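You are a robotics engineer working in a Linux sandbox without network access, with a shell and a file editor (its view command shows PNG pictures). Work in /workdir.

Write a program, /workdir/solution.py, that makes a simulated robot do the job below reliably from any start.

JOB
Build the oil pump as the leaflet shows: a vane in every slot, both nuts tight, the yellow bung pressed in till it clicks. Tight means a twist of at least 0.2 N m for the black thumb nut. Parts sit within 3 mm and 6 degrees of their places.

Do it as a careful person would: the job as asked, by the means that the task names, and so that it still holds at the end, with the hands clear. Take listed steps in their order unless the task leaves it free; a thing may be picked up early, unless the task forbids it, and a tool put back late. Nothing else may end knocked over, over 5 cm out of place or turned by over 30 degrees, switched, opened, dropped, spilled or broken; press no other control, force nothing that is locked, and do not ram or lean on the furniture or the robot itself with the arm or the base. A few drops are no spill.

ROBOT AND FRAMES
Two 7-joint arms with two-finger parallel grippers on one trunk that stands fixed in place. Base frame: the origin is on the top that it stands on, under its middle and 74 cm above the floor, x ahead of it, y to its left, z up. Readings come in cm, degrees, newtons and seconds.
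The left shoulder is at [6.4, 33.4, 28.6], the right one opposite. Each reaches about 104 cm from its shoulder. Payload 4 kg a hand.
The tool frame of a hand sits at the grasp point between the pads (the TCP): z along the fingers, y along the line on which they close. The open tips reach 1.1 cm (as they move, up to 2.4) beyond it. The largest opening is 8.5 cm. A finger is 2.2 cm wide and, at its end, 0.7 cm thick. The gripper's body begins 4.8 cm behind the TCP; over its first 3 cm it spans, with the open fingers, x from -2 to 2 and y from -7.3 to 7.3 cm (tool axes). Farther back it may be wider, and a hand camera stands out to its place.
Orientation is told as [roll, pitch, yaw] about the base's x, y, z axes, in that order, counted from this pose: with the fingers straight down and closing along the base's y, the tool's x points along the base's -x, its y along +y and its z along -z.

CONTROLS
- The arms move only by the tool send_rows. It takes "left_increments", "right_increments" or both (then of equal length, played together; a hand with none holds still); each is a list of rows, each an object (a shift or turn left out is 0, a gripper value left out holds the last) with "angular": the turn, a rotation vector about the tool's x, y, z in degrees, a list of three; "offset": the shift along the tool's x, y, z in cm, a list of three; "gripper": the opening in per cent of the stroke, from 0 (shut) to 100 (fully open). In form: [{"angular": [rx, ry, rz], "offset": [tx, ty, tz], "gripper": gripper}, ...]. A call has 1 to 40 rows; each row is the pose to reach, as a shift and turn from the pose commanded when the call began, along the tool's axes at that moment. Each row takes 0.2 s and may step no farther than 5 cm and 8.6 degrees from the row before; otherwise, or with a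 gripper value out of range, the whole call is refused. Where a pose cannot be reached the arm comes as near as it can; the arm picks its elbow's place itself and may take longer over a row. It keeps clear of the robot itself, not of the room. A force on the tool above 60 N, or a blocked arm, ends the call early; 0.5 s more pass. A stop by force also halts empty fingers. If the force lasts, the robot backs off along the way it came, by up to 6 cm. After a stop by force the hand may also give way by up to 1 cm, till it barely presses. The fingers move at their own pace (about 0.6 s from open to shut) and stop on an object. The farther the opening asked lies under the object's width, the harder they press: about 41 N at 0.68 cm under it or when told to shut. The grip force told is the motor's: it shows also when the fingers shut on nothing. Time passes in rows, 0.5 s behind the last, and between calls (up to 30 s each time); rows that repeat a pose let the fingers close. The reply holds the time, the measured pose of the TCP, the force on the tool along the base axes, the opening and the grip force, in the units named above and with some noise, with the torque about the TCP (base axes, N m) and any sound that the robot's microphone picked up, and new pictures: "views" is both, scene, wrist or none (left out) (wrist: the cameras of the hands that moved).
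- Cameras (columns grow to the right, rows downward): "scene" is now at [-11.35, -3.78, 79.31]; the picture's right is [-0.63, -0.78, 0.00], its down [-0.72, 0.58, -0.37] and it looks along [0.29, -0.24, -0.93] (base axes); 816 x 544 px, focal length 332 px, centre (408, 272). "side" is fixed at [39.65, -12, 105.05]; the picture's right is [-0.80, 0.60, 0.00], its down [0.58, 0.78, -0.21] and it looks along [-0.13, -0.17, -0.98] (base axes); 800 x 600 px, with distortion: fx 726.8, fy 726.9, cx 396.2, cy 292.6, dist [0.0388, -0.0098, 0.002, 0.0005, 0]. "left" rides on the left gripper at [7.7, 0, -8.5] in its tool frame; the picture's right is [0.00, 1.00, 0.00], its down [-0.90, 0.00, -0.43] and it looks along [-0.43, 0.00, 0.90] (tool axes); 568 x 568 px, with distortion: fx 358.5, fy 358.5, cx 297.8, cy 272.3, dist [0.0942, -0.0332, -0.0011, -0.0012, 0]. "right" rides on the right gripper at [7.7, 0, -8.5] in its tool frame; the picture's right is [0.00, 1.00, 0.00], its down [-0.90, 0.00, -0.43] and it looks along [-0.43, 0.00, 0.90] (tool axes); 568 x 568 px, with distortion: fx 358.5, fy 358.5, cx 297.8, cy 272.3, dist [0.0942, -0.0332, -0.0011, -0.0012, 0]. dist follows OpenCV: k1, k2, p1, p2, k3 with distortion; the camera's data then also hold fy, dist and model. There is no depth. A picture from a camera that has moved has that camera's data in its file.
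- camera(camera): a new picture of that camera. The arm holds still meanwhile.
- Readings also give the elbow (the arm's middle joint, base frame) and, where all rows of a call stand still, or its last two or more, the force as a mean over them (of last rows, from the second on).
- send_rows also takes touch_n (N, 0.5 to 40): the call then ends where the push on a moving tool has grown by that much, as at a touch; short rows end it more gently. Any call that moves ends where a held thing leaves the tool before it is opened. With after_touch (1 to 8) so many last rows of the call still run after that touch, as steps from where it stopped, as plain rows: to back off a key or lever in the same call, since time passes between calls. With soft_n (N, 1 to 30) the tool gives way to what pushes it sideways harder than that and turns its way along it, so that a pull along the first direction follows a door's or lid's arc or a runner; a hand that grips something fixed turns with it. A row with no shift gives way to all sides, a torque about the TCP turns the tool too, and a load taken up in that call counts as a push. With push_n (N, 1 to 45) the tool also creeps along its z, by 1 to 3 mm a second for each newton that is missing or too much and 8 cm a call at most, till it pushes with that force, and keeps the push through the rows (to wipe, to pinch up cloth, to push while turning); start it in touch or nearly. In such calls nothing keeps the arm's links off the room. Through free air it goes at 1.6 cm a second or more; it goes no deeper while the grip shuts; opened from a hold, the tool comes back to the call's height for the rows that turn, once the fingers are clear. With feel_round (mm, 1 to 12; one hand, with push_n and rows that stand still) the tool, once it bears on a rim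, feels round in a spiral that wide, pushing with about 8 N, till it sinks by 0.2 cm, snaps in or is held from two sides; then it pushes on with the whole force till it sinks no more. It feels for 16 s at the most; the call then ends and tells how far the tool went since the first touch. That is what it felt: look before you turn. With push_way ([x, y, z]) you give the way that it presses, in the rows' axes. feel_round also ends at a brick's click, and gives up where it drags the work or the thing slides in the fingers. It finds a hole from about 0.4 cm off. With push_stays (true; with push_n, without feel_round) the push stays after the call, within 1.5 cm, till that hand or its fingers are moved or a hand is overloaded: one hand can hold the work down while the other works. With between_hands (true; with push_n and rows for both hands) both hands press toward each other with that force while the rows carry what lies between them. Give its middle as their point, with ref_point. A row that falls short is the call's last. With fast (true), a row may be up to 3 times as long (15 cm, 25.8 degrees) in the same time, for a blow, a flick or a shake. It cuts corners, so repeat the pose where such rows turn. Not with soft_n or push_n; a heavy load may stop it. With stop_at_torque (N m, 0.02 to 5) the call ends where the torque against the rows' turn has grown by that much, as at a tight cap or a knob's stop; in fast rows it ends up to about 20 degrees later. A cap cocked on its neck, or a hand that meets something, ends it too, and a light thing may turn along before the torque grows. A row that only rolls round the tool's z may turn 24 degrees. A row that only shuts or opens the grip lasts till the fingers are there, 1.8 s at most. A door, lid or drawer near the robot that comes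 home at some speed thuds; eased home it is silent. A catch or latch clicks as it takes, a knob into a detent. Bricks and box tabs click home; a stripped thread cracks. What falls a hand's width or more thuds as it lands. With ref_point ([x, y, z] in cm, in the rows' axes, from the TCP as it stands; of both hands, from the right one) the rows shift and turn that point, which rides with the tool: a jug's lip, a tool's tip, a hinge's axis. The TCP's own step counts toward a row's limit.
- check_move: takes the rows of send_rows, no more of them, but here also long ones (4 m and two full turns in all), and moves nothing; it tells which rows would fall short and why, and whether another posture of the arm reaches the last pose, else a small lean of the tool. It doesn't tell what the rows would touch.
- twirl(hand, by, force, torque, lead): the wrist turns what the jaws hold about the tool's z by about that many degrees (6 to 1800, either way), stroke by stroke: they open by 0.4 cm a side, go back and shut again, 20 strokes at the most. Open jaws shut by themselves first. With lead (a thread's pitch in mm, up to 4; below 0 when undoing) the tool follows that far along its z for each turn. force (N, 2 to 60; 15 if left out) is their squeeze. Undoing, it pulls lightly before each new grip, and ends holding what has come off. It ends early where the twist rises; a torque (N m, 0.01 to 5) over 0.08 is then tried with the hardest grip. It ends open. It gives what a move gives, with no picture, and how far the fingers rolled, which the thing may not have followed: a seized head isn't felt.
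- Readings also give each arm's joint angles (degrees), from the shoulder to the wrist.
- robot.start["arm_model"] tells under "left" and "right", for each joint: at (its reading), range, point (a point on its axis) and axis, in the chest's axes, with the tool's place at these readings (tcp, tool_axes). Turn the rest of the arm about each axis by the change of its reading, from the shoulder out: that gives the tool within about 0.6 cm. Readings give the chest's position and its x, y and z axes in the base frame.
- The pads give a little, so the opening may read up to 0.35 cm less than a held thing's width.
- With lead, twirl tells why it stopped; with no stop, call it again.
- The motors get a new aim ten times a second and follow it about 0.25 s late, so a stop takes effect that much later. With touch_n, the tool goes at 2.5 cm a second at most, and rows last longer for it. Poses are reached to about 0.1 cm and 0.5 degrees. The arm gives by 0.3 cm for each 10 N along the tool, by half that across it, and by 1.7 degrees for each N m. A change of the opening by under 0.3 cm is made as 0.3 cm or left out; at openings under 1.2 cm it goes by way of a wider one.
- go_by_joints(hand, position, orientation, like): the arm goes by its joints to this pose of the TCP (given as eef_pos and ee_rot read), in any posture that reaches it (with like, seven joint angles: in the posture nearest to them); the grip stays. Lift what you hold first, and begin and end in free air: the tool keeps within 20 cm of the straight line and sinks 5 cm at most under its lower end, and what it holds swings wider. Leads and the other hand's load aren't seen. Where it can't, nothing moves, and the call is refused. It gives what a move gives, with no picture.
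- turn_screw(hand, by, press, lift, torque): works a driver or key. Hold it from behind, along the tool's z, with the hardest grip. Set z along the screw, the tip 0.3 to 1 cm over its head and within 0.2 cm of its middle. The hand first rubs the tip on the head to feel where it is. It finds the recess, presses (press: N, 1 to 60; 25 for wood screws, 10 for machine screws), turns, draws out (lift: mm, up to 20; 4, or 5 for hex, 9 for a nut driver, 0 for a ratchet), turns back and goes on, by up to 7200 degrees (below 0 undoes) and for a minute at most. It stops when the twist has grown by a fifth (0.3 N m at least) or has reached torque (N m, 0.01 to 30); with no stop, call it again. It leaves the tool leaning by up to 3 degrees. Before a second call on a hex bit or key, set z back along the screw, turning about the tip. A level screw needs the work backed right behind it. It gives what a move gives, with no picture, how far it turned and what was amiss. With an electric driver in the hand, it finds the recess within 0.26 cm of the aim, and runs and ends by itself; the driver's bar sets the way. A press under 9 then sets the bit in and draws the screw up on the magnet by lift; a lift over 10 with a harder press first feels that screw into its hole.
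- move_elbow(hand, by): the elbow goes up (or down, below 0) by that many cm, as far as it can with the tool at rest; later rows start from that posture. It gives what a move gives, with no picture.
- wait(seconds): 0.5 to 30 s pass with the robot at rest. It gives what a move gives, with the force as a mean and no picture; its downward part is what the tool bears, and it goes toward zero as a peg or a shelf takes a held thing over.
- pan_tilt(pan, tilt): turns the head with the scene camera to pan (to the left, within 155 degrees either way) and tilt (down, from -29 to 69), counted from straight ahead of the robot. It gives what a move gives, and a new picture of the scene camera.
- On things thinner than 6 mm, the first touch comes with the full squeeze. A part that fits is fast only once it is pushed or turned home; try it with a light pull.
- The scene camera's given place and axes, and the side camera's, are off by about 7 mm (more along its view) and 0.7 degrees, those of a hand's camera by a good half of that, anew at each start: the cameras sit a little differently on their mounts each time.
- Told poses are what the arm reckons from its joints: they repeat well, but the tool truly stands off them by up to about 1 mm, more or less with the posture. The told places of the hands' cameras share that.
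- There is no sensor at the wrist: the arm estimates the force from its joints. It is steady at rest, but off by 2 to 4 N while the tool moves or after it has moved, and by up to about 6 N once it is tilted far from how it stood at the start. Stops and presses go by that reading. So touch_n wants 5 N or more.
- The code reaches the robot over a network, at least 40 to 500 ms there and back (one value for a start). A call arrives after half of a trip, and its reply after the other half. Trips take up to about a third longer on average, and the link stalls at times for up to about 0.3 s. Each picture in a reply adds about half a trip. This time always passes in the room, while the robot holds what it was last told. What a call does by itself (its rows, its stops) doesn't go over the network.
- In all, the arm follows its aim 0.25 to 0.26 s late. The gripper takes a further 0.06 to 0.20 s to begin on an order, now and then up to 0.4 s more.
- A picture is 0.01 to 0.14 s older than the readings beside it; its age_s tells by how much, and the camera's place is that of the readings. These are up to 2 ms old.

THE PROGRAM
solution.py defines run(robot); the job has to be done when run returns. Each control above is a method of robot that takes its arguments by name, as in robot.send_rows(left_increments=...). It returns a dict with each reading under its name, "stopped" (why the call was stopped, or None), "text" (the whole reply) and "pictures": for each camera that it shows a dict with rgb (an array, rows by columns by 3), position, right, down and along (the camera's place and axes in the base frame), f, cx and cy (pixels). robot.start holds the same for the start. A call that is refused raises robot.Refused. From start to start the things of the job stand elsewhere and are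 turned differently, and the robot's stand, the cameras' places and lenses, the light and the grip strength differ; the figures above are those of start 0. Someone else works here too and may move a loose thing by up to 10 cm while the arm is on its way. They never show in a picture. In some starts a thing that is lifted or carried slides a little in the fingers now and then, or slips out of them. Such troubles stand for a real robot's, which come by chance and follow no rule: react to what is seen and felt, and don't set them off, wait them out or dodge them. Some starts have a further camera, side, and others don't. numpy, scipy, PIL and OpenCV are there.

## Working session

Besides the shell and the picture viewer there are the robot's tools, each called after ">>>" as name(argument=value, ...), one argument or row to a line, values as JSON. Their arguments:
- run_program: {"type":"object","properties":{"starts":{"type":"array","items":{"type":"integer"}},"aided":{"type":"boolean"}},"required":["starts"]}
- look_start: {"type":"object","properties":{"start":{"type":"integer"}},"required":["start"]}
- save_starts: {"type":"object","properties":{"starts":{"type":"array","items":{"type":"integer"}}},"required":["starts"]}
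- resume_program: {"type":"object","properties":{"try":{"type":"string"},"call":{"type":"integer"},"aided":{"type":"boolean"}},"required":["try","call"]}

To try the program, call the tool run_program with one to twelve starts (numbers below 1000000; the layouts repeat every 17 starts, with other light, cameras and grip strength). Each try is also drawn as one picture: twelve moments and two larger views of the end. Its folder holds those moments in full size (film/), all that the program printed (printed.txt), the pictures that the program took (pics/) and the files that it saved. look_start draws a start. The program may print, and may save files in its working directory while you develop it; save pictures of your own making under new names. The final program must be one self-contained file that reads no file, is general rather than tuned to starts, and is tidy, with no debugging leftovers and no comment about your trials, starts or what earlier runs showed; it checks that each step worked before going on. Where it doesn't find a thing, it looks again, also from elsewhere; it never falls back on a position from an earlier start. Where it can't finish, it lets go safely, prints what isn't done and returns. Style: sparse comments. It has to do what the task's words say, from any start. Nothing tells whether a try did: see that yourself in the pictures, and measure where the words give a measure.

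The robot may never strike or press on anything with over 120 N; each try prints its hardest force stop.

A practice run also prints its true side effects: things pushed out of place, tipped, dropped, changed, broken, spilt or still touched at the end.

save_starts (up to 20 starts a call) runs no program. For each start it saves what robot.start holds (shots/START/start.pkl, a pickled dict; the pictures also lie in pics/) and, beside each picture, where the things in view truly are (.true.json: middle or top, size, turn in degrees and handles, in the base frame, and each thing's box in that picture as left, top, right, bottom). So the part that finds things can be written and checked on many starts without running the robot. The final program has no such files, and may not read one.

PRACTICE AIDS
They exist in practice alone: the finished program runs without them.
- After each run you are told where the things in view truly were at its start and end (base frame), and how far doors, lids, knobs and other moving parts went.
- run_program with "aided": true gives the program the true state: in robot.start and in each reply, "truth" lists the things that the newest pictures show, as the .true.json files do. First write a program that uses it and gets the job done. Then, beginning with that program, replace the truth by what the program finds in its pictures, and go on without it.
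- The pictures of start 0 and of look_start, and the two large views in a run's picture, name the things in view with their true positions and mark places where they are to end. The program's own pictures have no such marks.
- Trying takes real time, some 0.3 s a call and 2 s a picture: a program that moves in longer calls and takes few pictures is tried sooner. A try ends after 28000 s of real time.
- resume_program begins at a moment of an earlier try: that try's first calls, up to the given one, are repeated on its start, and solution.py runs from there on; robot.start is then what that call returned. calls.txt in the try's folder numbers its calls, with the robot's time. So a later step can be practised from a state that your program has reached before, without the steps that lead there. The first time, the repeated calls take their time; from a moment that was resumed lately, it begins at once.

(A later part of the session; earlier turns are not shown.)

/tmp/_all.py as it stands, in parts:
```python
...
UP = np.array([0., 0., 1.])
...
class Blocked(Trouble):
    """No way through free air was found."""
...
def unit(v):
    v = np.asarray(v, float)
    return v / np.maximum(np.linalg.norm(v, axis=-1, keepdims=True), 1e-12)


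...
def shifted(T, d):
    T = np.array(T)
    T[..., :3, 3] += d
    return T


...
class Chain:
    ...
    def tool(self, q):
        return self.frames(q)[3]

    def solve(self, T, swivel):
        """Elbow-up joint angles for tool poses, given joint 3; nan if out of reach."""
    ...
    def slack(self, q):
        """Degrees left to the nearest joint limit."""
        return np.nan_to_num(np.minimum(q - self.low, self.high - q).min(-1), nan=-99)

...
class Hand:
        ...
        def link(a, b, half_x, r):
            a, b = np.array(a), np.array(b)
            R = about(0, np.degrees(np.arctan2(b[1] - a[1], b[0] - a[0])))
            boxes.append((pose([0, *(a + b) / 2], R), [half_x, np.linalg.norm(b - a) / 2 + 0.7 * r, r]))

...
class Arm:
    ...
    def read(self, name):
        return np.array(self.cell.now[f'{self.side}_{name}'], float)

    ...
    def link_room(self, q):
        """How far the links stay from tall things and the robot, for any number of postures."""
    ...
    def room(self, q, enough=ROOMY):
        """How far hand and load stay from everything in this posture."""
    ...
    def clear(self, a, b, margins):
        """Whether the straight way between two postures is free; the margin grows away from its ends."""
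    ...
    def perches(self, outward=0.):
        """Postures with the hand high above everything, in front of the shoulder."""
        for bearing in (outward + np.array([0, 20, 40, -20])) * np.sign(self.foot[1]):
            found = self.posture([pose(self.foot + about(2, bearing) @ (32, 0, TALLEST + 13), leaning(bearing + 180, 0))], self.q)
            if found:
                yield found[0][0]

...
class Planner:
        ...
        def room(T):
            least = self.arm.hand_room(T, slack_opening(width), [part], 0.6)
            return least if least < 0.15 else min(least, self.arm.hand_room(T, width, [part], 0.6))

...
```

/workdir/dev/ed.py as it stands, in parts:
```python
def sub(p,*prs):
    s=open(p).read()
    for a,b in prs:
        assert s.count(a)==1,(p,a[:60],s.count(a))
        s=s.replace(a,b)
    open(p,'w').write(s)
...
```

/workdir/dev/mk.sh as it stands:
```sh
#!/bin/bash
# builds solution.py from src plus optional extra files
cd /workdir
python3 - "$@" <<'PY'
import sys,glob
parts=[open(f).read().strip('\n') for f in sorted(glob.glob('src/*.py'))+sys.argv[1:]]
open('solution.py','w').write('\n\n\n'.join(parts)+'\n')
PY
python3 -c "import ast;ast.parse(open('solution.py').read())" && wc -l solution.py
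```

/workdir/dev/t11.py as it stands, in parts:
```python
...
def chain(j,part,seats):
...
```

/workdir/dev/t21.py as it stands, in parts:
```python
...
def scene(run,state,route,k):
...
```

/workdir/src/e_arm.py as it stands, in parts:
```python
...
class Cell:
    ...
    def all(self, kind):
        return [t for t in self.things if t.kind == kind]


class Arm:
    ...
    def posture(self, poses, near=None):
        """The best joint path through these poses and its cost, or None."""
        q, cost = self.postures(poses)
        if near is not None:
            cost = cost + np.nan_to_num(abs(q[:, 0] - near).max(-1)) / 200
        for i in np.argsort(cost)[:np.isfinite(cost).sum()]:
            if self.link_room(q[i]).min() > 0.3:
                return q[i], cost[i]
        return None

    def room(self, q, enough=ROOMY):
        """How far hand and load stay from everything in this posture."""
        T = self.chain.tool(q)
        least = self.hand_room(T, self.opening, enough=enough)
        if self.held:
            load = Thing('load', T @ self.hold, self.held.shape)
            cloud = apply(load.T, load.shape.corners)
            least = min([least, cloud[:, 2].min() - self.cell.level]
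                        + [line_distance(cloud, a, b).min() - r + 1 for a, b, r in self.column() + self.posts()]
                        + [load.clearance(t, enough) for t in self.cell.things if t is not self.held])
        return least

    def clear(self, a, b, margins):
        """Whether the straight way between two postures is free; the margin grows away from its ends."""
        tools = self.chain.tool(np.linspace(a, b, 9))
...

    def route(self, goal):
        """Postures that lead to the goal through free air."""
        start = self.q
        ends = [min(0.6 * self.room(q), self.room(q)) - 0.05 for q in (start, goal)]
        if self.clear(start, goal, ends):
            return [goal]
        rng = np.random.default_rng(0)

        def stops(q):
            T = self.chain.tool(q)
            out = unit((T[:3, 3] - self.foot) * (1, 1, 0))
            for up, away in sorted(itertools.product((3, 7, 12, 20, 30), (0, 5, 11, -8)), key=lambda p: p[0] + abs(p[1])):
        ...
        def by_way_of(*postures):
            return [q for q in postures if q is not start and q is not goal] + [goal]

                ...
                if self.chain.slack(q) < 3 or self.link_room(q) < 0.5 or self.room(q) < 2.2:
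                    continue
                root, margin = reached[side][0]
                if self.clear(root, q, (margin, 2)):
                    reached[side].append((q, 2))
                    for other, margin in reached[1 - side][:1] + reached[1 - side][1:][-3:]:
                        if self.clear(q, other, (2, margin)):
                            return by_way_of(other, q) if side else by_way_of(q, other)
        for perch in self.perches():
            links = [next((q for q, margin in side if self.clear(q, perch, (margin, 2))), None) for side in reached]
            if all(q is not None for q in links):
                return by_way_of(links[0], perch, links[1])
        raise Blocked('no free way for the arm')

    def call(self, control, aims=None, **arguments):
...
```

```bash
cd /workdir && cat src/h_bench.py; cat src/b_kin.py
```

```text
STOCK = {'ring': 1, 'cover': 1, 'rotor': 1, 'plate': 2, 'rack': 2, 'nut': 2, 'bung': 1}
ON_END = about(1, 90)
ON_SIDE = about(0, 90)
FALLEN = {
    'plate': [np.eye(3)],
    'ring': [ON_SIDE],
    'cover': [about(0, 180), ON_SIDE],
    'rotor': [ON_END, ON_END @ about(2, 30)],
    'vane': [ON_END @ about(2, 90), ON_END],
    'nut': [ON_END, about(0, 180)],
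    'bung': [ON_END, about(0, 180)],
}
TIPPING = {'cover': about(1, 70), 'nut': about(1, 100), 'bung': about(1, 105)}


def resting(kind, R, level):
    """The pose of a part that lies on the bench with its middle over the origin."""
    shape = SHAPES[kind]
    x, y, _ = R @ shape.centre
    return pose([-x, -y, level - (shape.corners @ R.T)[:, 2].min()], R)


def pockets(rack):
    return [rack.T @ flat(k * RACK_PITCH, 0, RACK_FLOOR, 90) for k in (-1, 0, 1)]


def nested(thing, nests, across=0.45):
    """The one of these upright poses on whose axis the thing sits, or None."""
    near = [T for T in nests if np.linalg.norm((thing.centre - T[:3, 3])[:2]) < across]
    flipped = tilt_of(thing.T) > 165 and thing.kind not in ('cover', 'nut', 'bung')
    return near[0] if near and (tilt_of(thing.T) < 15 or flipped) else None


class Bench:
    """Finds the things on the bench and keeps track of them."""

    def __init__(self, robot):
        self.cell = cell = Cell(robot)
        rods = [rod(a.foot, a.foot + 32 * UP, 4.9) for a in cell.arms]
        rods += [rod((0, 0, 0), (0, 0, 10), 5.), rod((7, 0, 9), (-10, 0, 9), 3.), rod((0, 0, 9), (-13, 0, 75), 2.2)]
        self.posts = Thing('posts', np.eye(4), Shape(rods))
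        self.main = self.arm = self.planner = self.body = self.wood = None
        self.overview, self.fitted, self.ghosts, self.last_seen = [], [], [], {}

    def others(self, *but):
        return [self.posts] + [t for t in self.cell.things if t not in but]

    def loose(self, kind):
        return [t for t in self.cell.all(kind) if t not in self.fitted]

    def sweep(self, arm):
        """Pictures from high above, all round an arm's foot and behind the head's post."""
        views, tries = [], ((29, 0), (26, 0), (29, 8), (26, 15), (26, 25))
        stations = [[(a - back * np.sign(a), reach) for reach, back in tries] for a in range(-110, 111, 44)]
        stations.append([(-120 * np.sign(arm.foot[1]), 22)])
        arm.fingers(STROKE)
        for options in sorted(stations, reverse=bool(heading(arm.T[:3, 3] - arm.foot) > 0)):
            for toward, reach in options:
                T = pose(arm.foot + about(2, toward) @ (reach, 0, TALLEST + 5), leaning(toward + 180, 17))
                found = arm.posture([T], arm.q)
                if found and arm.hand_room(T, STROKE) > 2:
                    with contextlib.suppress(Blocked):
                        arm.travel(found[0][0])
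                        views.append(arm.look())
                        break
        return views

    def note_obstacles(self, views, centre):
        for leaflet in find_leaflets(views, centre, self.others()):
            if all(np.linalg.norm(leaflet.centre - t.centre) > 20 for t in self.cell.all('leaflet')):
                self.cell.things.append(leaflet)
        for pot in find_pots(views, centre, self.others()):
            if all(pot.clearance(t) > 0 for t in self.cell.things):
                self.cell.things.append(pot)

    def park(self, arm, outward=0.):
        for perch in arm.perches(outward):
            with contextlib.suppress(Blocked):
                return arm.travel(perch)
        raise Blocked('no place to park the arm')

    def find_pump(self):
        """Looks round with the arm on whose side the hands stand, then with the other."""
        cell = self.cell
        arms = cell.arms if sum(a.T[1, 3] for a in cell.arms) > 0 else cell.arms[::-1]
        for arm in arms:
            if arm.T[2, 3] < TALLEST + 7:
                arm.move(shifted(arm.T, (TALLEST + 7 - arm.T[2, 3]) * UP), 3)
        for arm, other in (arms, arms[::-1], arms):
            cell.level = TALLEST
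            self.arm, self.planner = arm, Planner(arm)
            self.park(other)
            self.overview = views = self.sweep(arm)
            body = find_body(views, [self.posts])
            if body and calibrate(views, body, [self.posts], 1.6, 0.05) > 0.45:
                self.main, self.body, cell.level = arm, body, 0.
                cell.things = [body]
                self.note_obstacles(views, arm.foot)
                return
        raise Trouble("the pump's body is nowhere to be seen")

    def study_pump(self):
        """Close views of the body give its place, the bench's height and how the camera sits."""
        body, views = self.body, []
        for _ in range(7):
            views.append(self.close_view(body.centre, 19, views))
            if len(views) >= 4 and calibrate(views, body, self.others(), 0.8, 0.3) > 0.55:
                break
        else:
            raise Trouble("the pump's body can't be measured")
        self.cell.level = body.T[2, 3]
        for thing in self.cell.things[1:]:
            thing.T = shifted(thing.T, self.cell.level * UP)
        sides = [Thing('unions', body.T @ flat(0, 0, 0, turned)) for turned in (0, 180)]
        self.cell.things.append(max(sides, key=lambda t: brassiness(shades(views, apply(t.T, t.shape.spots), self.others()))))
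        self.wood = np.median(shades(self.overview, apply(body.T, np.c_[circle(11), np.zeros(24)]), self.others()), axis=0)

    def rests(self, kind):
        upright = pose([0, 0, self.cell.level + PIN_TOP * (kind == 'plate')])
        return [upright] + [resting(kind, R, self.cell.level) for R in FALLEN.get(kind, ())]

    def seek(self, views, kind, count, centre, reach, least=0.42):
        """Adds the best things of a kind that the views show; they are sought upright first."""
        found = []
        for rest in self.rests(kind):
            if sum(t.score > 0.6 for t in found) < count:
                found += sightings(views, kind, rest, centre, reach, self.others())
        added = []
        for thing in sorted(found, key=lambda t: -t.score):
            if len(added) < count and thing.score > least and all(thing.clearance(t) > -0.3 for t in self.cell.things):
                self.cell.things.append(thing)
                added.append(thing)
        return added

    def take_stock(self, views):
        """Finds the parts, and the racks and stands that hold them."""
        cell = self.cell
        for kind, count in STOCK.items():
            for thing in self.seek(views, kind, count - len(cell.all(kind)), self.body.centre, 46):
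                if kind == 'rack':
                    cell.things += [Thing('vane', T) for T in pockets(thing)]
                elif kind == 'plate' and thing.T[2, 3] > cell.level + 1:
                    foot = shifted(thing.T, -PIN_TOP * UP)
                    cell.things += [Thing('board', shifted(t.T, (foot - t.T)[:3, 3] / 2)) for t in cell.all('stand')]
                    cell.things.append(Thing('stand', foot))
        self.seek(views, 'block', 1 - len(cell.all('block')), self.body.centre, 46, 0.6)

    def close_view(self, target, distance, taken=()):
        refused = []
        for _ in range(6):
            q = self.planner.vantage(target, distance, taken, refused, self.body.centre)
            try:
                self.arm.travel(q)
                return self.arm.look()
            except Blocked:
                refused.append(self.arm.chain.tool(q))
        raise Trouble('no way to a place to look from')

    def close_views(self, target, distance, count):
        views = []
        self.arm.fingers(STROKE if self.arm.hand_room(self.arm.T, STROKE) > 1 else self.arm.opening)
        for _ in range(count):
            views.append(self.close_view(target, distance, views))
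        return views

    def woody(self, views, points):
        """For each colour that the views show at these points, whether it is that of the bare bench."""
        ratio = shades(views, points, self.others()) / self.wood
        return (np.ptp(ratio, axis=1) < 0.16 * ratio.mean(1)) & (ratio.min(1) > 0.55)

    def nests(self, kind):
        """The empty holders into which a part may have fallen."""
        holders = {'vane': [T for rack in self.cell.all('rack') for T in pockets(rack)],
                   'plate': [shifted(stand.T, PIN_TOP * UP) for stand in self.cell.all('stand')]}
        return [T for T in holders.get(kind, ()) if all(nested(t, [T]) is None for t in self.cell.all(kind))]

    def plausible(self, thing, views):
        """A real part lies in a holder, or else rests on something and has the bench round it."""
        if any(np.linalg.norm(thing.centre - ghost) < 1 for ghost in self.ghosts):
            return False
        nest = nested(thing, self.nests(thing.kind))
        if nest is not None and -0.35 < thing.bottom - nest[2, 3] < (0.35 if thing.kind == 'vane' else 6):
            if thing.kind == 'vane':
                thing.T = nest
            return True
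        rim = at(thing.centre[:2] + circle(thing.shape.radius + 1), self.cell.level)
        return (abs(support(thing, self.cell.level, self.others())) < 0.35 and not coincides(thing, self.others())
                and np.mean([*self.woody(views, rim), True]) > 0.4)

    def suspects(self, views, kind, place, reach, wide=False):
        """What the views show near a place that may be a part of this kind, the surest first."""
        level, others = self.cell.level, self.others()
        nests = [T for T in self.nests(kind) if np.linalg.norm((T[:3, 3] - place)[:2]) < reach]

        def sure(things):
            return sorted([t for t in things if t and t.score > 0.25 and self.plausible(t, views)], key=lambda t: -t.score)

        if kind in SMALL and not wide:
            return sure(small_parts(views, kind, place, reach, self.body, self.wood, others, nests))
        found = sure([t for rest in self.rests(kind) for t in sightings(views, kind, rest, place, reach, others)]
                     + [best_fit(views, kind, [T], level, others) for T in nests])
        if not wide and not (found and found[0].score > 0.55):
            found = sure(found + leaning_parts(views, kind, place, reach, level, others))
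        return found

    def verify(self, suspect):
        """The part as close views show it, or None."""
        views = self.close_views(suspect.centre, 13 + 1.5 * suspect.shape.radius, 3)
        found = self.suspects(views, suspect.kind, suspect.centre, 3)
        if suspect.kind not in SMALL:
            refit = best_fit(views, suspect.kind, [suspect.T], self.cell.level, self.others())
            if self.plausible(refit, views):
                found.append(refit)
        return max(found, key=lambda t: t.score, default=None)

    def search(self, kind, near):
        """Looks for a part round the place where it was last, then over the whole bench."""
        places, seen = list(at(np.vstack([[0, 0], circle(13, n=6)]) + near[:2], self.cell.level)), []
        if kind != 'vane':
            places.insert(1, None)
        for place in places:
            with contextlib.suppress(Trouble):
                self.retreat()
                if place is None:
                    suspects = self.suspects(self.sweep(self.arm), kind, self.body.centre, 50, True)
                else:
                    suspects = self.suspects(self.close_views(place, 25, 3), kind, place, 13)
                tried = [t.centre for t in seen if t.score < 0.33]
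                for suspect in suspects[:3]:
                    if all(np.linalg.norm(suspect.centre - other) > 1 for other in tried):
                        tried.append(suspect.centre)
                        suspect.score = 0.
                        seen.append(self.verify(suspect) or suspect)
                        if seen[-1].score > 0.47:
                            break
            if seen and seen[-1].score > 0.47:
                break
        part = max(seen, key=lambda t: t.score, default=None)
        if not part or part.score < 0.33:
            self.ghosts = []
            raise Missing(f'no {kind} is to be seen')
        self.cell.things.append(part)
        return part

    def confirm(self, part, view):
        """Measures a loose part from close by; false if it isn't there."""
        before, others = part.T, self.others()
        spin = 0.01 if PERIOD.get(part.kind) == 0 and abs(before[2, 2]) > 0.9 else 10
        racks = [t for t in self.cell.all('rack') if part.kind == 'vane' and nested(part, pockets(t)) is not None]
        for rack in racks:
            was, vanes = rack.T, [t for t in self.loose('vane') if nested(t, pockets(rack)) is not None]
            lock_on([Trace(view, t, others) for t in (rack, *vanes)], rack, slides(rack.centre, 0.5, 0.07, (-1, 0, 1)))
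            fit_on_bench([view], rack, others, (2.5, 1.5), (0.08, 0.08, 0.05, 0.05, 0.05, 1))
            for vane in vanes:
                vane.T = rack.T @ inv(was) @ vane.T
        starts, freedom = [part.T], (0.08, 0.08, 0.02, 0.3, 0.3, 2)
        if not racks:
            lock_on([Trace(view, part, others)], part, slides(part.centre, 0.6, 0.07, (-6, -3, 0, 3, 6) if spin > 1 else (0,)))
            starts, freedom = [part.T, before], (1, 1, 0.08, 0.2, 0.2, spin)
        for T in starts:
            part.T = T
            part.score = fit_on_bench([view], part, others, (2.5, 1.5) if racks else (4, 2.5, 1.5), freedom)
            if part.score > 0.34 and tinted(part.kind, colour([view], part, others)):
                return True
        part.T = before
        return False

    def retreat(self):
        """Lifts the hand, with what it holds, till it is in free air."""
        arm = self.arm
        if not arm.held and arm.read('finger_force') > 3 and arm.opening > 0.2:
            arm.fingers(slack_opening(arm.opening))
        for _ in range(8):
            if arm.room(arm.q) > 1:
                return
            outward = unit((arm.T[:3, 3] - arm.foot) * (1, 1, 0))
            arm.move(shifted(arm.goal, 0.5 * outward if arm.fell_short else UP), 0.5, touch_n=20.)

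    def free_spots(self, part):
        """Bare places on the bench where the arm moves freely, those near the part first."""
        bearing, reach = pairs(np.arange(-120, 121, 6), np.arange(21, 42, 3))
        places = self.arm.foot + reach[:, None] * (about(2, bearing) @ (1, 0, 0)) + self.cell.level * UP
        radius, spots = part.shape.radius + 2, []
        disc = at(np.vstack([circle(r, n=14) for r in np.linspace(0.8, radius, 5)]), 0.05)

        def cost(place):
            walls = sum(14 - t.distance(place[None] + 8 * UP, 14) for t in self.cell.all('leaflet'))
            return np.linalg.norm(place - part.centre) + abs(np.linalg.norm(place - self.arm.foot) - 31) + 2 * walls

        for place in sorted(places, key=cost):
            if (any(np.linalg.norm(place - s) < 7 for s in spots)
                    or min(t.distance(place + disc) for t in self.others(part)) < 1.5):
                continue
            bare = self.woody(self.overview, place + disc)
            if len(bare) >= len(disc) and bare.mean() > 0.97:
                spots.append(place)
                if len(spots) == 5:
                    break
        return spots
class Chain:
    """Kinematics of one arm, from the model that the robot gives."""

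    def __init__(self, model, chest):
        point, axis, tcp = np.array(model['point'], float), unit(model['axis']), np.array(model['tcp'], float)
        for i, angle in enumerate(model['at']):
            R = turn(-angle * axis[i])
            point[i + 1:] = (point[i + 1:] - point[i]) @ R.T + point[i]
            axis[i + 1:] = axis[i + 1:] @ R.T
            tcp = R @ (tcp - point[i]) + point[i]
        self.sign = np.sign(axis[:, 1] + axis[:, 2])
        self.shoulder = np.array([point[0, 0], point[0, 1], point[1, 2]]) + chest
        self.side = point[2, 1] - point[0, 1], point[6, 1] - point[2, 1]
        self.upper, self.fore, self.hand = point[3, 2] - point[1, 2], point[5, 2] - point[3, 2], tcp[2] - point[5, 2]
        self.low, self.high = np.array(model['range'], float).T

    def frames(self, q):
        """Poses of shoulder, elbow, wrist and tool."""
        a = np.moveaxis(np.asarray(q, float) * self.sign, -1, 0)
        shoulder = pose(self.shoulder, about(2, a[0]) @ about(1, a[1]))
        elbow = shoulder @ pose([0, self.side[0], self.upper], about(2, a[2]) @ about(1, a[3]))
        elbow = elbow @ pose([0, self.side[1], 0])
        wrist = elbow @ pose([0, 0, self.fore], about(2, a[4]) @ about(1, a[5]))
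        return shoulder, elbow, wrist, wrist @ pose([0, 0, self.hand], about(2, a[6] + 180))

    def tool(self, q):
        return self.frames(q)[3]

    def solve(self, T, swivel):
        """Elbow-up joint angles for tool poses, given joint 3; nan if out of reach."""
        (a, b), l1, l2 = self.side, self.upper, self.fore
        w = T[..., :3, 3] - self.hand * T[..., :3, 2] - self.shoulder
        q3 = np.radians(swivel * self.sign[2]) + 0 * w[..., 0]
        A, B = 2 * l1 * l2, 2 * a * l2 * np.sin(q3)
        C = (w ** 2).sum(-1) - a * a - b * b - l1 * l1 - l2 * l2 - 2 * a * b * np.cos(q3)
        with np.errstate(invalid='ignore'):
            q4 = np.arctan2(B, A) + np.arccos(C / np.hypot(A, B))
            x = l2 * np.sin(q4) * np.cos(q3) - b * np.sin(q3)
            y = a + l2 * np.sin(q4) * np.sin(q3) + b * np.cos(q3)
            out = np.sqrt(w[..., 0] ** 2 + w[..., 1] ** 2 - y * y)
        q2 = np.arctan2(out, w[..., 2]) - np.arctan2(x, l1 + l2 * np.cos(q4))
        q1 = np.arctan2(w[..., 1], w[..., 0]) - np.arctan2(y, out)
        arm = np.degrees([q1, q2, q3, q4])
        R = about(2, arm[0]) @ about(1, arm[1]) @ about(2, arm[2]) @ about(1, arm[3])
        M = np.swapaxes(R, -1, -2) @ T[..., :3, :3]
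        wrist = np.degrees([np.arctan2(M[..., 1, 2], M[..., 0, 2]), np.arccos(np.clip(M[..., 2, 2], -1, 1)),
                            np.arctan2(-M[..., 2, 1], M[..., 2, 0])])
        return wrap(np.moveaxis(np.concatenate([arm, wrist]), 0, -1) * self.sign)

    def slack(self, q):
        """Degrees left to the nearest joint limit."""
        return np.nan_to_num(np.minimum(q - self.low, self.high - q).min(-1), nan=-99)

    def jacobian(self, q):
        T = self.tool(np.vstack([q, q + 0.01 * np.eye(7)]))
        shift = T[1:, :3, 3] - T[0, :3, 3]
        return np.hstack([shift, turn_of(T[1:, :3, :3] @ T[0, :3, :3].T)]).T / 0.01

    def follow(self, q, poses):
        """Joint angles along a path of tool poses, each reached with the least joint motion."""
        path = []
        for T in poses:
            for _ in range(3):
                now, J = self.tool(q), self.jacobian(q)
                miss = np.concatenate([T[:3, 3] - now[:3, 3], turn_of(T[:3, :3] @ now[:3, :3].T)])
                q = q + J.T @ np.linalg.solve(J @ J.T + 1e-4 * np.eye(6), miss)
            path.append(q)
```

```bash
cd /workdir && cat > /tmp/s2.py <<'E'
exec(open('/workdir/dev/t21.py').read().split("if __name__=='__main__':\n    j,arm")[0])
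j,arm,goal=scene('052_start129',539,549,10)
start=arm.q
print(np.round(start),np.round(goal))
print('rooms',arm.room(start),arm.room(goal),arm.link_room(start),arm.link_room(goal))
def stops(q):
    T = arm.chain.tool(q)
    out = unit((T[:3, 3] - arm.foot) * (1, 1, 0))
    for up, away in sorted(itertools.product((3, 7, 12, 20, 30), (0, 5, 11, -8)), key=lambda p: p[0] + abs(p[1])):
        yield (up,away),arm.chain.solve(shifted(T, up * UP + away * out), q[2])
P=list(arm.perches())
print([np.round(p) for p in P])
for name,q in (('start',start),('goal',goal)):
    m=min(0.6*arm.room(q),arm.room(q))-.05
    print(name,'direct',[arm.clear(q,p,(m,2)) for p in P])
    for k,s in stops(q):
        if arm.chain.slack(s)<3: print(k,'slack');continue
        print(k,np.round(s),round(float(arm.link_room(s)),1),round(arm.room(s),1),arm.clear(q,s,(m,2)),[arm.clear(s,p,(2,2)) for p in P])
E
python3 /tmp/s2.py
```

```text
[148.  50. -39. 133.  33.  61. 149.] [ 31.  48. -20. 113. -22.  55. 149.]
rooms 1.191770432204465 2.438348568739446 6.223086615052836 9.255986163780463
[array([-0.,  1.,  0., 89.,  0., 91.,  0.]), array([-10.,   1.,  10.,  89.,  -0.,  91.,   0.]), array([-30.,   1.,  10.,  89.,  -0.,  91.,   0.]), array([20.,  1.,  0., 89.,  0., 91.,  0.])]
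start direct [False, False, False, False]
(3, 0) [148.  43. -39. 132.  27.  64. 154.] 4.6 1.2 True [False, False, False, False]
(7, 0) [147.  35. -39. 131.  21.  70. 161.] 2.7 1.2 False [False, False, False, False]
(3, 5) [145.  45. -39. 124.  29.  71. 158.] 7.0 3.0 True [False, False, False, False]
(3, -8) slack
(7, 5) [144.  38. -39. 123.  24.  76. 164.] 5.7 3.0 True [False, False, False, False]
(12, 0) [146.  26. -39. 128.  16.  78. 169.] 1.2 0.7 False [False, False, False, False]
(3, 11) [143.  49. -39. 114.  31.  79. 163.] 7.4 3.0 True [False, False, False, False]
(7, -8) slack
(12, 5) [143.  30. -39. 120.  20.  83. 170.] 5.0 3.0 True [False, False, False, False]
(7, 11) [142.  43. -39. 112.  28.  83. 167.] 5.7 3.0 True [False, False, False, False]
(12, -8) [152.  19. -39. 140.   7.  71. 168.] -5.4 -5.6 False [False, False, False, False]
(20, 0) slack
(12, 11) [142.  36. -39. 110.  24.  89. 172.] 5.0 3.0 True [False, False, False, False]
(20, 5) slack
(20, -8) slack
(30, 0) [ 138.    4.  -39.  109.   10.  113. -171.] -0.0 2.8 True [False, False, False, False]
(20, 11) slack
(30, 5) slack
(30, -8) [ 137.   -9.  -39.  118.    4.  113. -166.] -5.6 -1.7 False [False, False, False, False]
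(30, 11) slack
goal direct [True, True, True, True]
(3, 0) [ 31.  43. -20. 113. -23.  59. 148.] 12.3 1.9 True [True, True, True, True]
(7, 0) [ 31.  38. -20. 112. -23.  65. 146.] 16.3 3.0 True [True, True, True, True]
(3, 5) [ 35.  46. -20. 104. -23.  63. 143.] 12.3 2.7 True [True, True, True, True]
(3, -8) [ 24.  40. -20. 125. -21.  53. 155.] 11.7 3.0 True [True, True, True, True]
(7, 5) [ 35.  42. -20. 103. -24.  68. 141.] 15.9 3.0 True [True, True, True, True]
(12, 0) [ 31.  32. -20. 109. -24.  73. 143.] 15.6 3.0 True [True, True, True, True]
(3, 11) [ 40.  51. -20.  93. -23.  68. 138.] 11.0 3.0 True [True, True, True, True]
(7, -8) [ 24.  33. -20. 124. -21.  61. 153.] 10.7 3.0 True [True, True, True, True]
(12, 5) [ 35.  36. -20. 101. -24.  75. 139.] 15.7 3.0 True [True, True, True, True]
(7, 11) [ 40.  46. -20.  92. -23.  72. 136.] 10.1 3.0 True [True, True, True, True]
(12, -8) [ 23.  26. -20. 122. -22.  70. 151.] 10.0 3.0 True [True, True, True, True]
(20, 0) [ 31.  24. -20. 104. -26.  85. 138.] 15.1 3.0 True [True, True, True, True]
(12, 11) [ 39.  42. -20.  90. -24.  78. 133.] 9.8 3.0 True [True, True, True, True]
(20, 5) [ 35.  29. -20.  95. -26.  86. 134.] 15.6 3.0 True [True, True, True, True]
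(20, -8) [ 22.  16. -20. 115. -24.  86. 146.] 9.9 3.0 True [True, True, True, True]
(30, 0) [ 30.  17. -20.  92. -28. 101. 131.] 14.8 3.0 True [True, True, True, True]
(20, 11) [ 40.  35. -20.  84. -26.  89. 128.] 9.8 3.0 True [True, True, True, True]
(30, 5) [ 35.  23. -20.  84. -29. 101. 126.] 15.6 3.0 True [True, True, True, True]
(30, -8) [ 21.   8. -20. 103. -26. 104. 140.] 10.0 3.0 True [True, True, True, True]
(30, 11) [ 40.  30. -20.  73. -28. 102. 120.] 9.7 3.0 True [True, True, True, True]
```

```bash
cd /workdir && cat dev/ed.py && python3 - <<'E'
exec(open('dev/ed.py').read())
sub('src/e_arm.py',
('''    def route(self, goal):
        """Postures that lead to the goal through free air."""
        start = self.q
        ends''','''    def link(self, start, goal):
        """Postures that lead from the start to the goal through free air, or None."""
        ends'''),
('''        for perch in self.perches():
            links = [next((q for q, margin in side if self.clear(q, perch, (margin, 2))), None) for side in reached]
            if all(q is not None for q in links):
                return by_way_of(links[0], perch, links[1])
        raise Blocked('no free way for the arm')
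''','''        return None

    def route(self, goal):
        """Postures that lead to the goal, if need be by way of a perch."""
        way = self.link(self.q, goal)
        if way:
            return way
        for perch in self.perches():
            there = self.link(self.q, perch)
            onward = there and self.link(perch, goal)
            if onward:
                return there + onward
            if there:
                break
        raise Blocked('no free way for the arm')
'''))
E
dev/mk.sh dev/tail.py; cat dev/tail.py | head -120; time python3 /tmp/s.py
```

```text
def sub(p,*prs):
    s=open(p).read()
    for a,b in prs:
        assert s.count(a)==1,(p,a[:60],s.count(a))
        s=s.replace(a,b)
    open(p,'w').write(s)
def cut(p,a,b,new):
    s=open(p).read();i=s.index(a);j=s.index(b,i) if b else len(s)
    open(p,'w').write(s[:i]+new+s[j:])
2781 solution.py
# ---- development hooks ----
import pickle, time, traceback, os
np.set_printoptions(precision=2, suppress=True, linewidth=220)
_LOG = open('log.txt', 'w')
_S = {'n': 0, 'calls': 0, 'job': None}


def log(*a):
    j = _S['job']
    print(f"[{_S['calls']} {j.cell.now['time']:.0f}]" if j else '', *a, file=_LOG, flush=True)


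def six(A, B):
    return np.concatenate([A[:3, 3] - B[:3, 3], turn_of(A[:3, :3] @ B[:3, :3].T)])


def hook(cls, name, after=None, before=None):
    if not hasattr(cls, name):
        return
    f = getattr(cls, name)

    def g(self, *a, **k):
        pre = before(self, *a, **k) if before else None
        try:
            r = f(self, *a, **k)
        except Trouble as e:
            if isinstance(e, Lost) and name == 'call':
                log('   lost at', e.part.centre, a[0], self.opening, self.cell.now['stopped'], [l for l in self.cell.now['text'].split('\n') if l.startswith('heard')])
            if not getattr(e, 'logged', 0) and not isinstance(e, Refusal):
                log('!!', name, type(e).__name__, str(e)[:70], *([(np.array(k.get('like')) - self.q).round()] if isinstance(e, Refusal) else [])); e.logged = 1
            raise
        if after:
            after(self, r, pre, *a, **k)
        return r
    setattr(cls, name, g)


def _called(self, r, pre, control, *a, **k):
    now = self.cell.now
    snd = [l[:110] for l in now['text'].split('\n') if not l.startswith(('left_', 'right_', 'chest', 'time', 'left joints', 'right joints', 'stopped', 'head pan', 'stops so far'))]
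    if control != 'twirl' and ((r and 'changed by as much' not in r) or snd):
        log('   call', control, 'stopped:', (r or '')[:130], snd, 'F', self.read('wrist_force'), 'M', self.read('wrist_torque'))


def _count(self, *a, **k):
    _S['calls'] += 1


def _looked(self, v, pre):
    _S['n'] += 1
    _S['view'] = v
    v.n = _S['n']
    v.truth = _S.get('truth')


def truly(part):
    t = _S.get('truth')
    if not t:
        return ''
    t = [x for x in (t['things'] if isinstance(t, dict) else t) if part.kind in x['name']]
    x = min(t, key=lambda x: np.linalg.norm(x['centre'] - part.centre), default=None)
    return f"TRUE {x['centre'] - part.centre} tilt {x.get('tilt')} vs {tilt_of(part.T):.0f} yaw {wrap(x['yaw'] - yaw_of(part.T), 90):.0f}" if x else 'TRUE none'


def alltrue(kind):
    t = _S.get('truth')
    t = [x for x in (t['things'] if isinstance(t, dict) else t) if kind in x['name']] if t else []
    return [(x['centre'], x.get('tilt')) for x in t if all(np.linalg.norm(x['centre'] - k.centre) > .7 for k in _S['job'].cell.all(kind))]


def snap(tag, v=None):
    v, j = v or _S['view'], _S['job']
    pickle.dump(dict(rgb=v.rgb, told=v.told, jitter=v.jitter, lens=v.lens.error, focal=v.focal, middle=v.middle, dist=v.dist, tool=v.tool, opening=v.opening,
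                     truth=_S.get('truth') if v is _S['view'] else v.truth, things=[(t.kind, t.T, t is j.arm.held) for t in j.cell.things]), open(f'v{v.n:03d}_{tag}.pkl', 'wb'))


hook(Arm, 'call', _called, _count)
hook(Arm, 'look', _looked, _count)
hook(Arm, 'travel')
_route = Arm.route


def _routed(self, goal):
    try:
        return _route(self, goal)
    except Blocked:
        pickle.dump((self.side, self.q, goal, self.opening, [a.q for a in self.cell.arms], [(t.kind, t.T) for t in self.cell.things], self.held and self.hold), open(f'route{_S["calls"]}.pkl', 'wb'))
        raise


Arm.route = _routed
hook(Arm, 'move', lambda s, r, p, T, *a, **k: _S.setdefault('errs', []).append(six(s.T, T)[:3].round(3)))
hook(Arm, 'settle', lambda s, r, p, T, *a: log('   settle', p, *_S['errs'], six(s.T, T)[3:]), lambda s, T, *a: _S.update(errs=[]) or six(s.T, T)[:3])
hook(Arm, 'register', lambda s, r, p, v, *a: log('   register', six(s.T, p)), lambda s, *a: s.T)
hook(Bench, 'find_pump', lambda s, r, p: log('pump', s.body.T[:3, 3], s.arm.lens.error, [(t.T[:2, 3], round(t.score, 2)) for t in s.cell.all('leaflet')]))
hook(Bench, 'note_obstacles', lambda s, r, p, *a: log('pots', [t.T[:2, 3] for t in s.cell.all('pot')]))
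hook(Bench, 'study_pump', lambda s, r, p: log('study', s.body.T[:3, 3], round(yaw_of(s.body.T), 2), s.arm.lens.error, s.cell.all('unions')[0].centre))
hook(Bench, 'seek', lambda s, r, p, v, kind, *a: log(' seek', kind, [(t.centre.round(1), round(tilt_of(t.T)), round(t.score, 2)) for t in r]))
hook(Bench, 'confirm', lambda s, r, p, part, v: (log('  confirm', v.n, part.kind, r, round(part.score, 2), six(part.T, p)), snap('confirm')), lambda s, part, v: part.T)
hook(Job, 'plan', lambda s, w, p, part, seats: log('plan NONE', part.kind, part.centre, round(tilt_of(part.T))) if not w else log('plan', part.kind, 'final' if w.put.seat in seats else 'STOP', f'cost {w.cost:.1f} lean {np.degrees(np.arcsin(w.tool[2, 0])):.0f} drop {w.put.drop:.2f} open {w.opening:.2f} cpu {time.process_time() - p:.0f}'), lambda *a: time.process_time())
hook(Job, 'grasp', lambda s, r, p, part, w, *a: log('  held', part.kind, s.arm.opening, s.arm.read('finger_force'), six(s.arm.hold, inv(w.grip))))
hook(Job, 'measure_hold', lambda s, r, p, v: (log('  hold', v.n, round(s.arm.held.score, 2), six(s.arm.hold, p), truly(s.arm.held)), snap('hold')), lambda s, v: s.arm.hold)
hook(Job, 'lower', lambda s, r, p, *a: log('  lower', round(r, 2), s.arm.read('wrist_force')))
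hook(Job, 'shows', lambda s, r, p, part, v: (log('  sight', v.n, part.kind, r, round(part.score, 2), six(part.T, p), 'z', round(part.T[2, 3] - s.cell.level, 2)), snap('sight', v)), lambda s, part, *a: part.T)
hook(Job, 'recover', None, lambda s, t: log('** recover', t, *([] if isinstance(t, Trouble) else ['EXC'] + traceback.format_exception(t))))
hook(Job, 'drag', lambda s, r, p, *a: log('  drag', r))
hook(Job, 'relay', lambda s, r, p, *a: log('  relay', r))
hook(Bench, 'suspects', lambda s, r, p, v, kind, place, *a: log('  suspects', [x.n for x in v], place[:2].round(), [(t.centre.round(1), round(tilt_of(t.T)), round(t.score, 2)) for t in r[:3]], f'cpu {time.process_time() - p:.0f}', alltrue(kind)), lambda *a: time.process_time())
hook(Bench, 'search', lambda s, r, p, *a: log('  found', r.kind, r.centre, round(tilt_of(r.T)), round(r.score, 2), truly(r)))
hook(Job, 'set_down', lambda s, r, p: log('  set down'))
hook(Bench, 'close_view', lambda s, r, p, *a: snap('close', r))
hook(Bench, 'sweep', lambda s, r, p, *a: s.body and [snap('sweep', v) for v in r])
hook(Job, 'press', lambda s, r, p, *a: log('  press', r))
hook(Job, 'start_nut')
hook(Job, 'proves_tight', lambda s, r, p, *a: log('  proves', r))
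hook(Job, 'tighten', lambda s, r, p, *a: log('  tight', s.arm.read('finger_force')))
hook(Job, 'roll', lambda s, r, p, w: log('  twist', round(r, 3), 'bite', round(w.bite), 'calls', _S['calls'] - p), lambda *a: _S['calls'])
hook(Planner, 'strokes', lambda s, w, p, *a: log('  strokes', w.sweep, round(np.degrees(np.arcsin(w.tool[2, 0]))), w.q))
hook(Job, '__init__', lambda s, r, p, robot: _S.update(job=s))

[[ 50. -46. -43. 118.  26.  77. 136.]
 [ -0.   1.   0.  89.   0.  91.   0.]
 [ 31.  48. -20. 113. -22.  55. 149.]] 1.9094083309173584
[[  50.  -46.  -43.  118.   26.   77.  136.]
 [  -0.    1.    0.   89.    0.   91.    0.]
 [-111.   34.  -20.  125.  -22.   58.  153.]] 2.5651516914367676
047_start85 297 blocked 1.2
047_start93 471 blocked 1.3
049_start106 201 blocked 1.4
049_start106 250 blocked 1.4
049_start106 252 blocked 1.3
052_start119 337 blocked 1.3
052_start119 339 blocked 1.1
052_start120 445 blocked 1.2
052_start129 549 3 1.9
real	0m17.202s
user	0m17.247s
sys	0m0.084s
```

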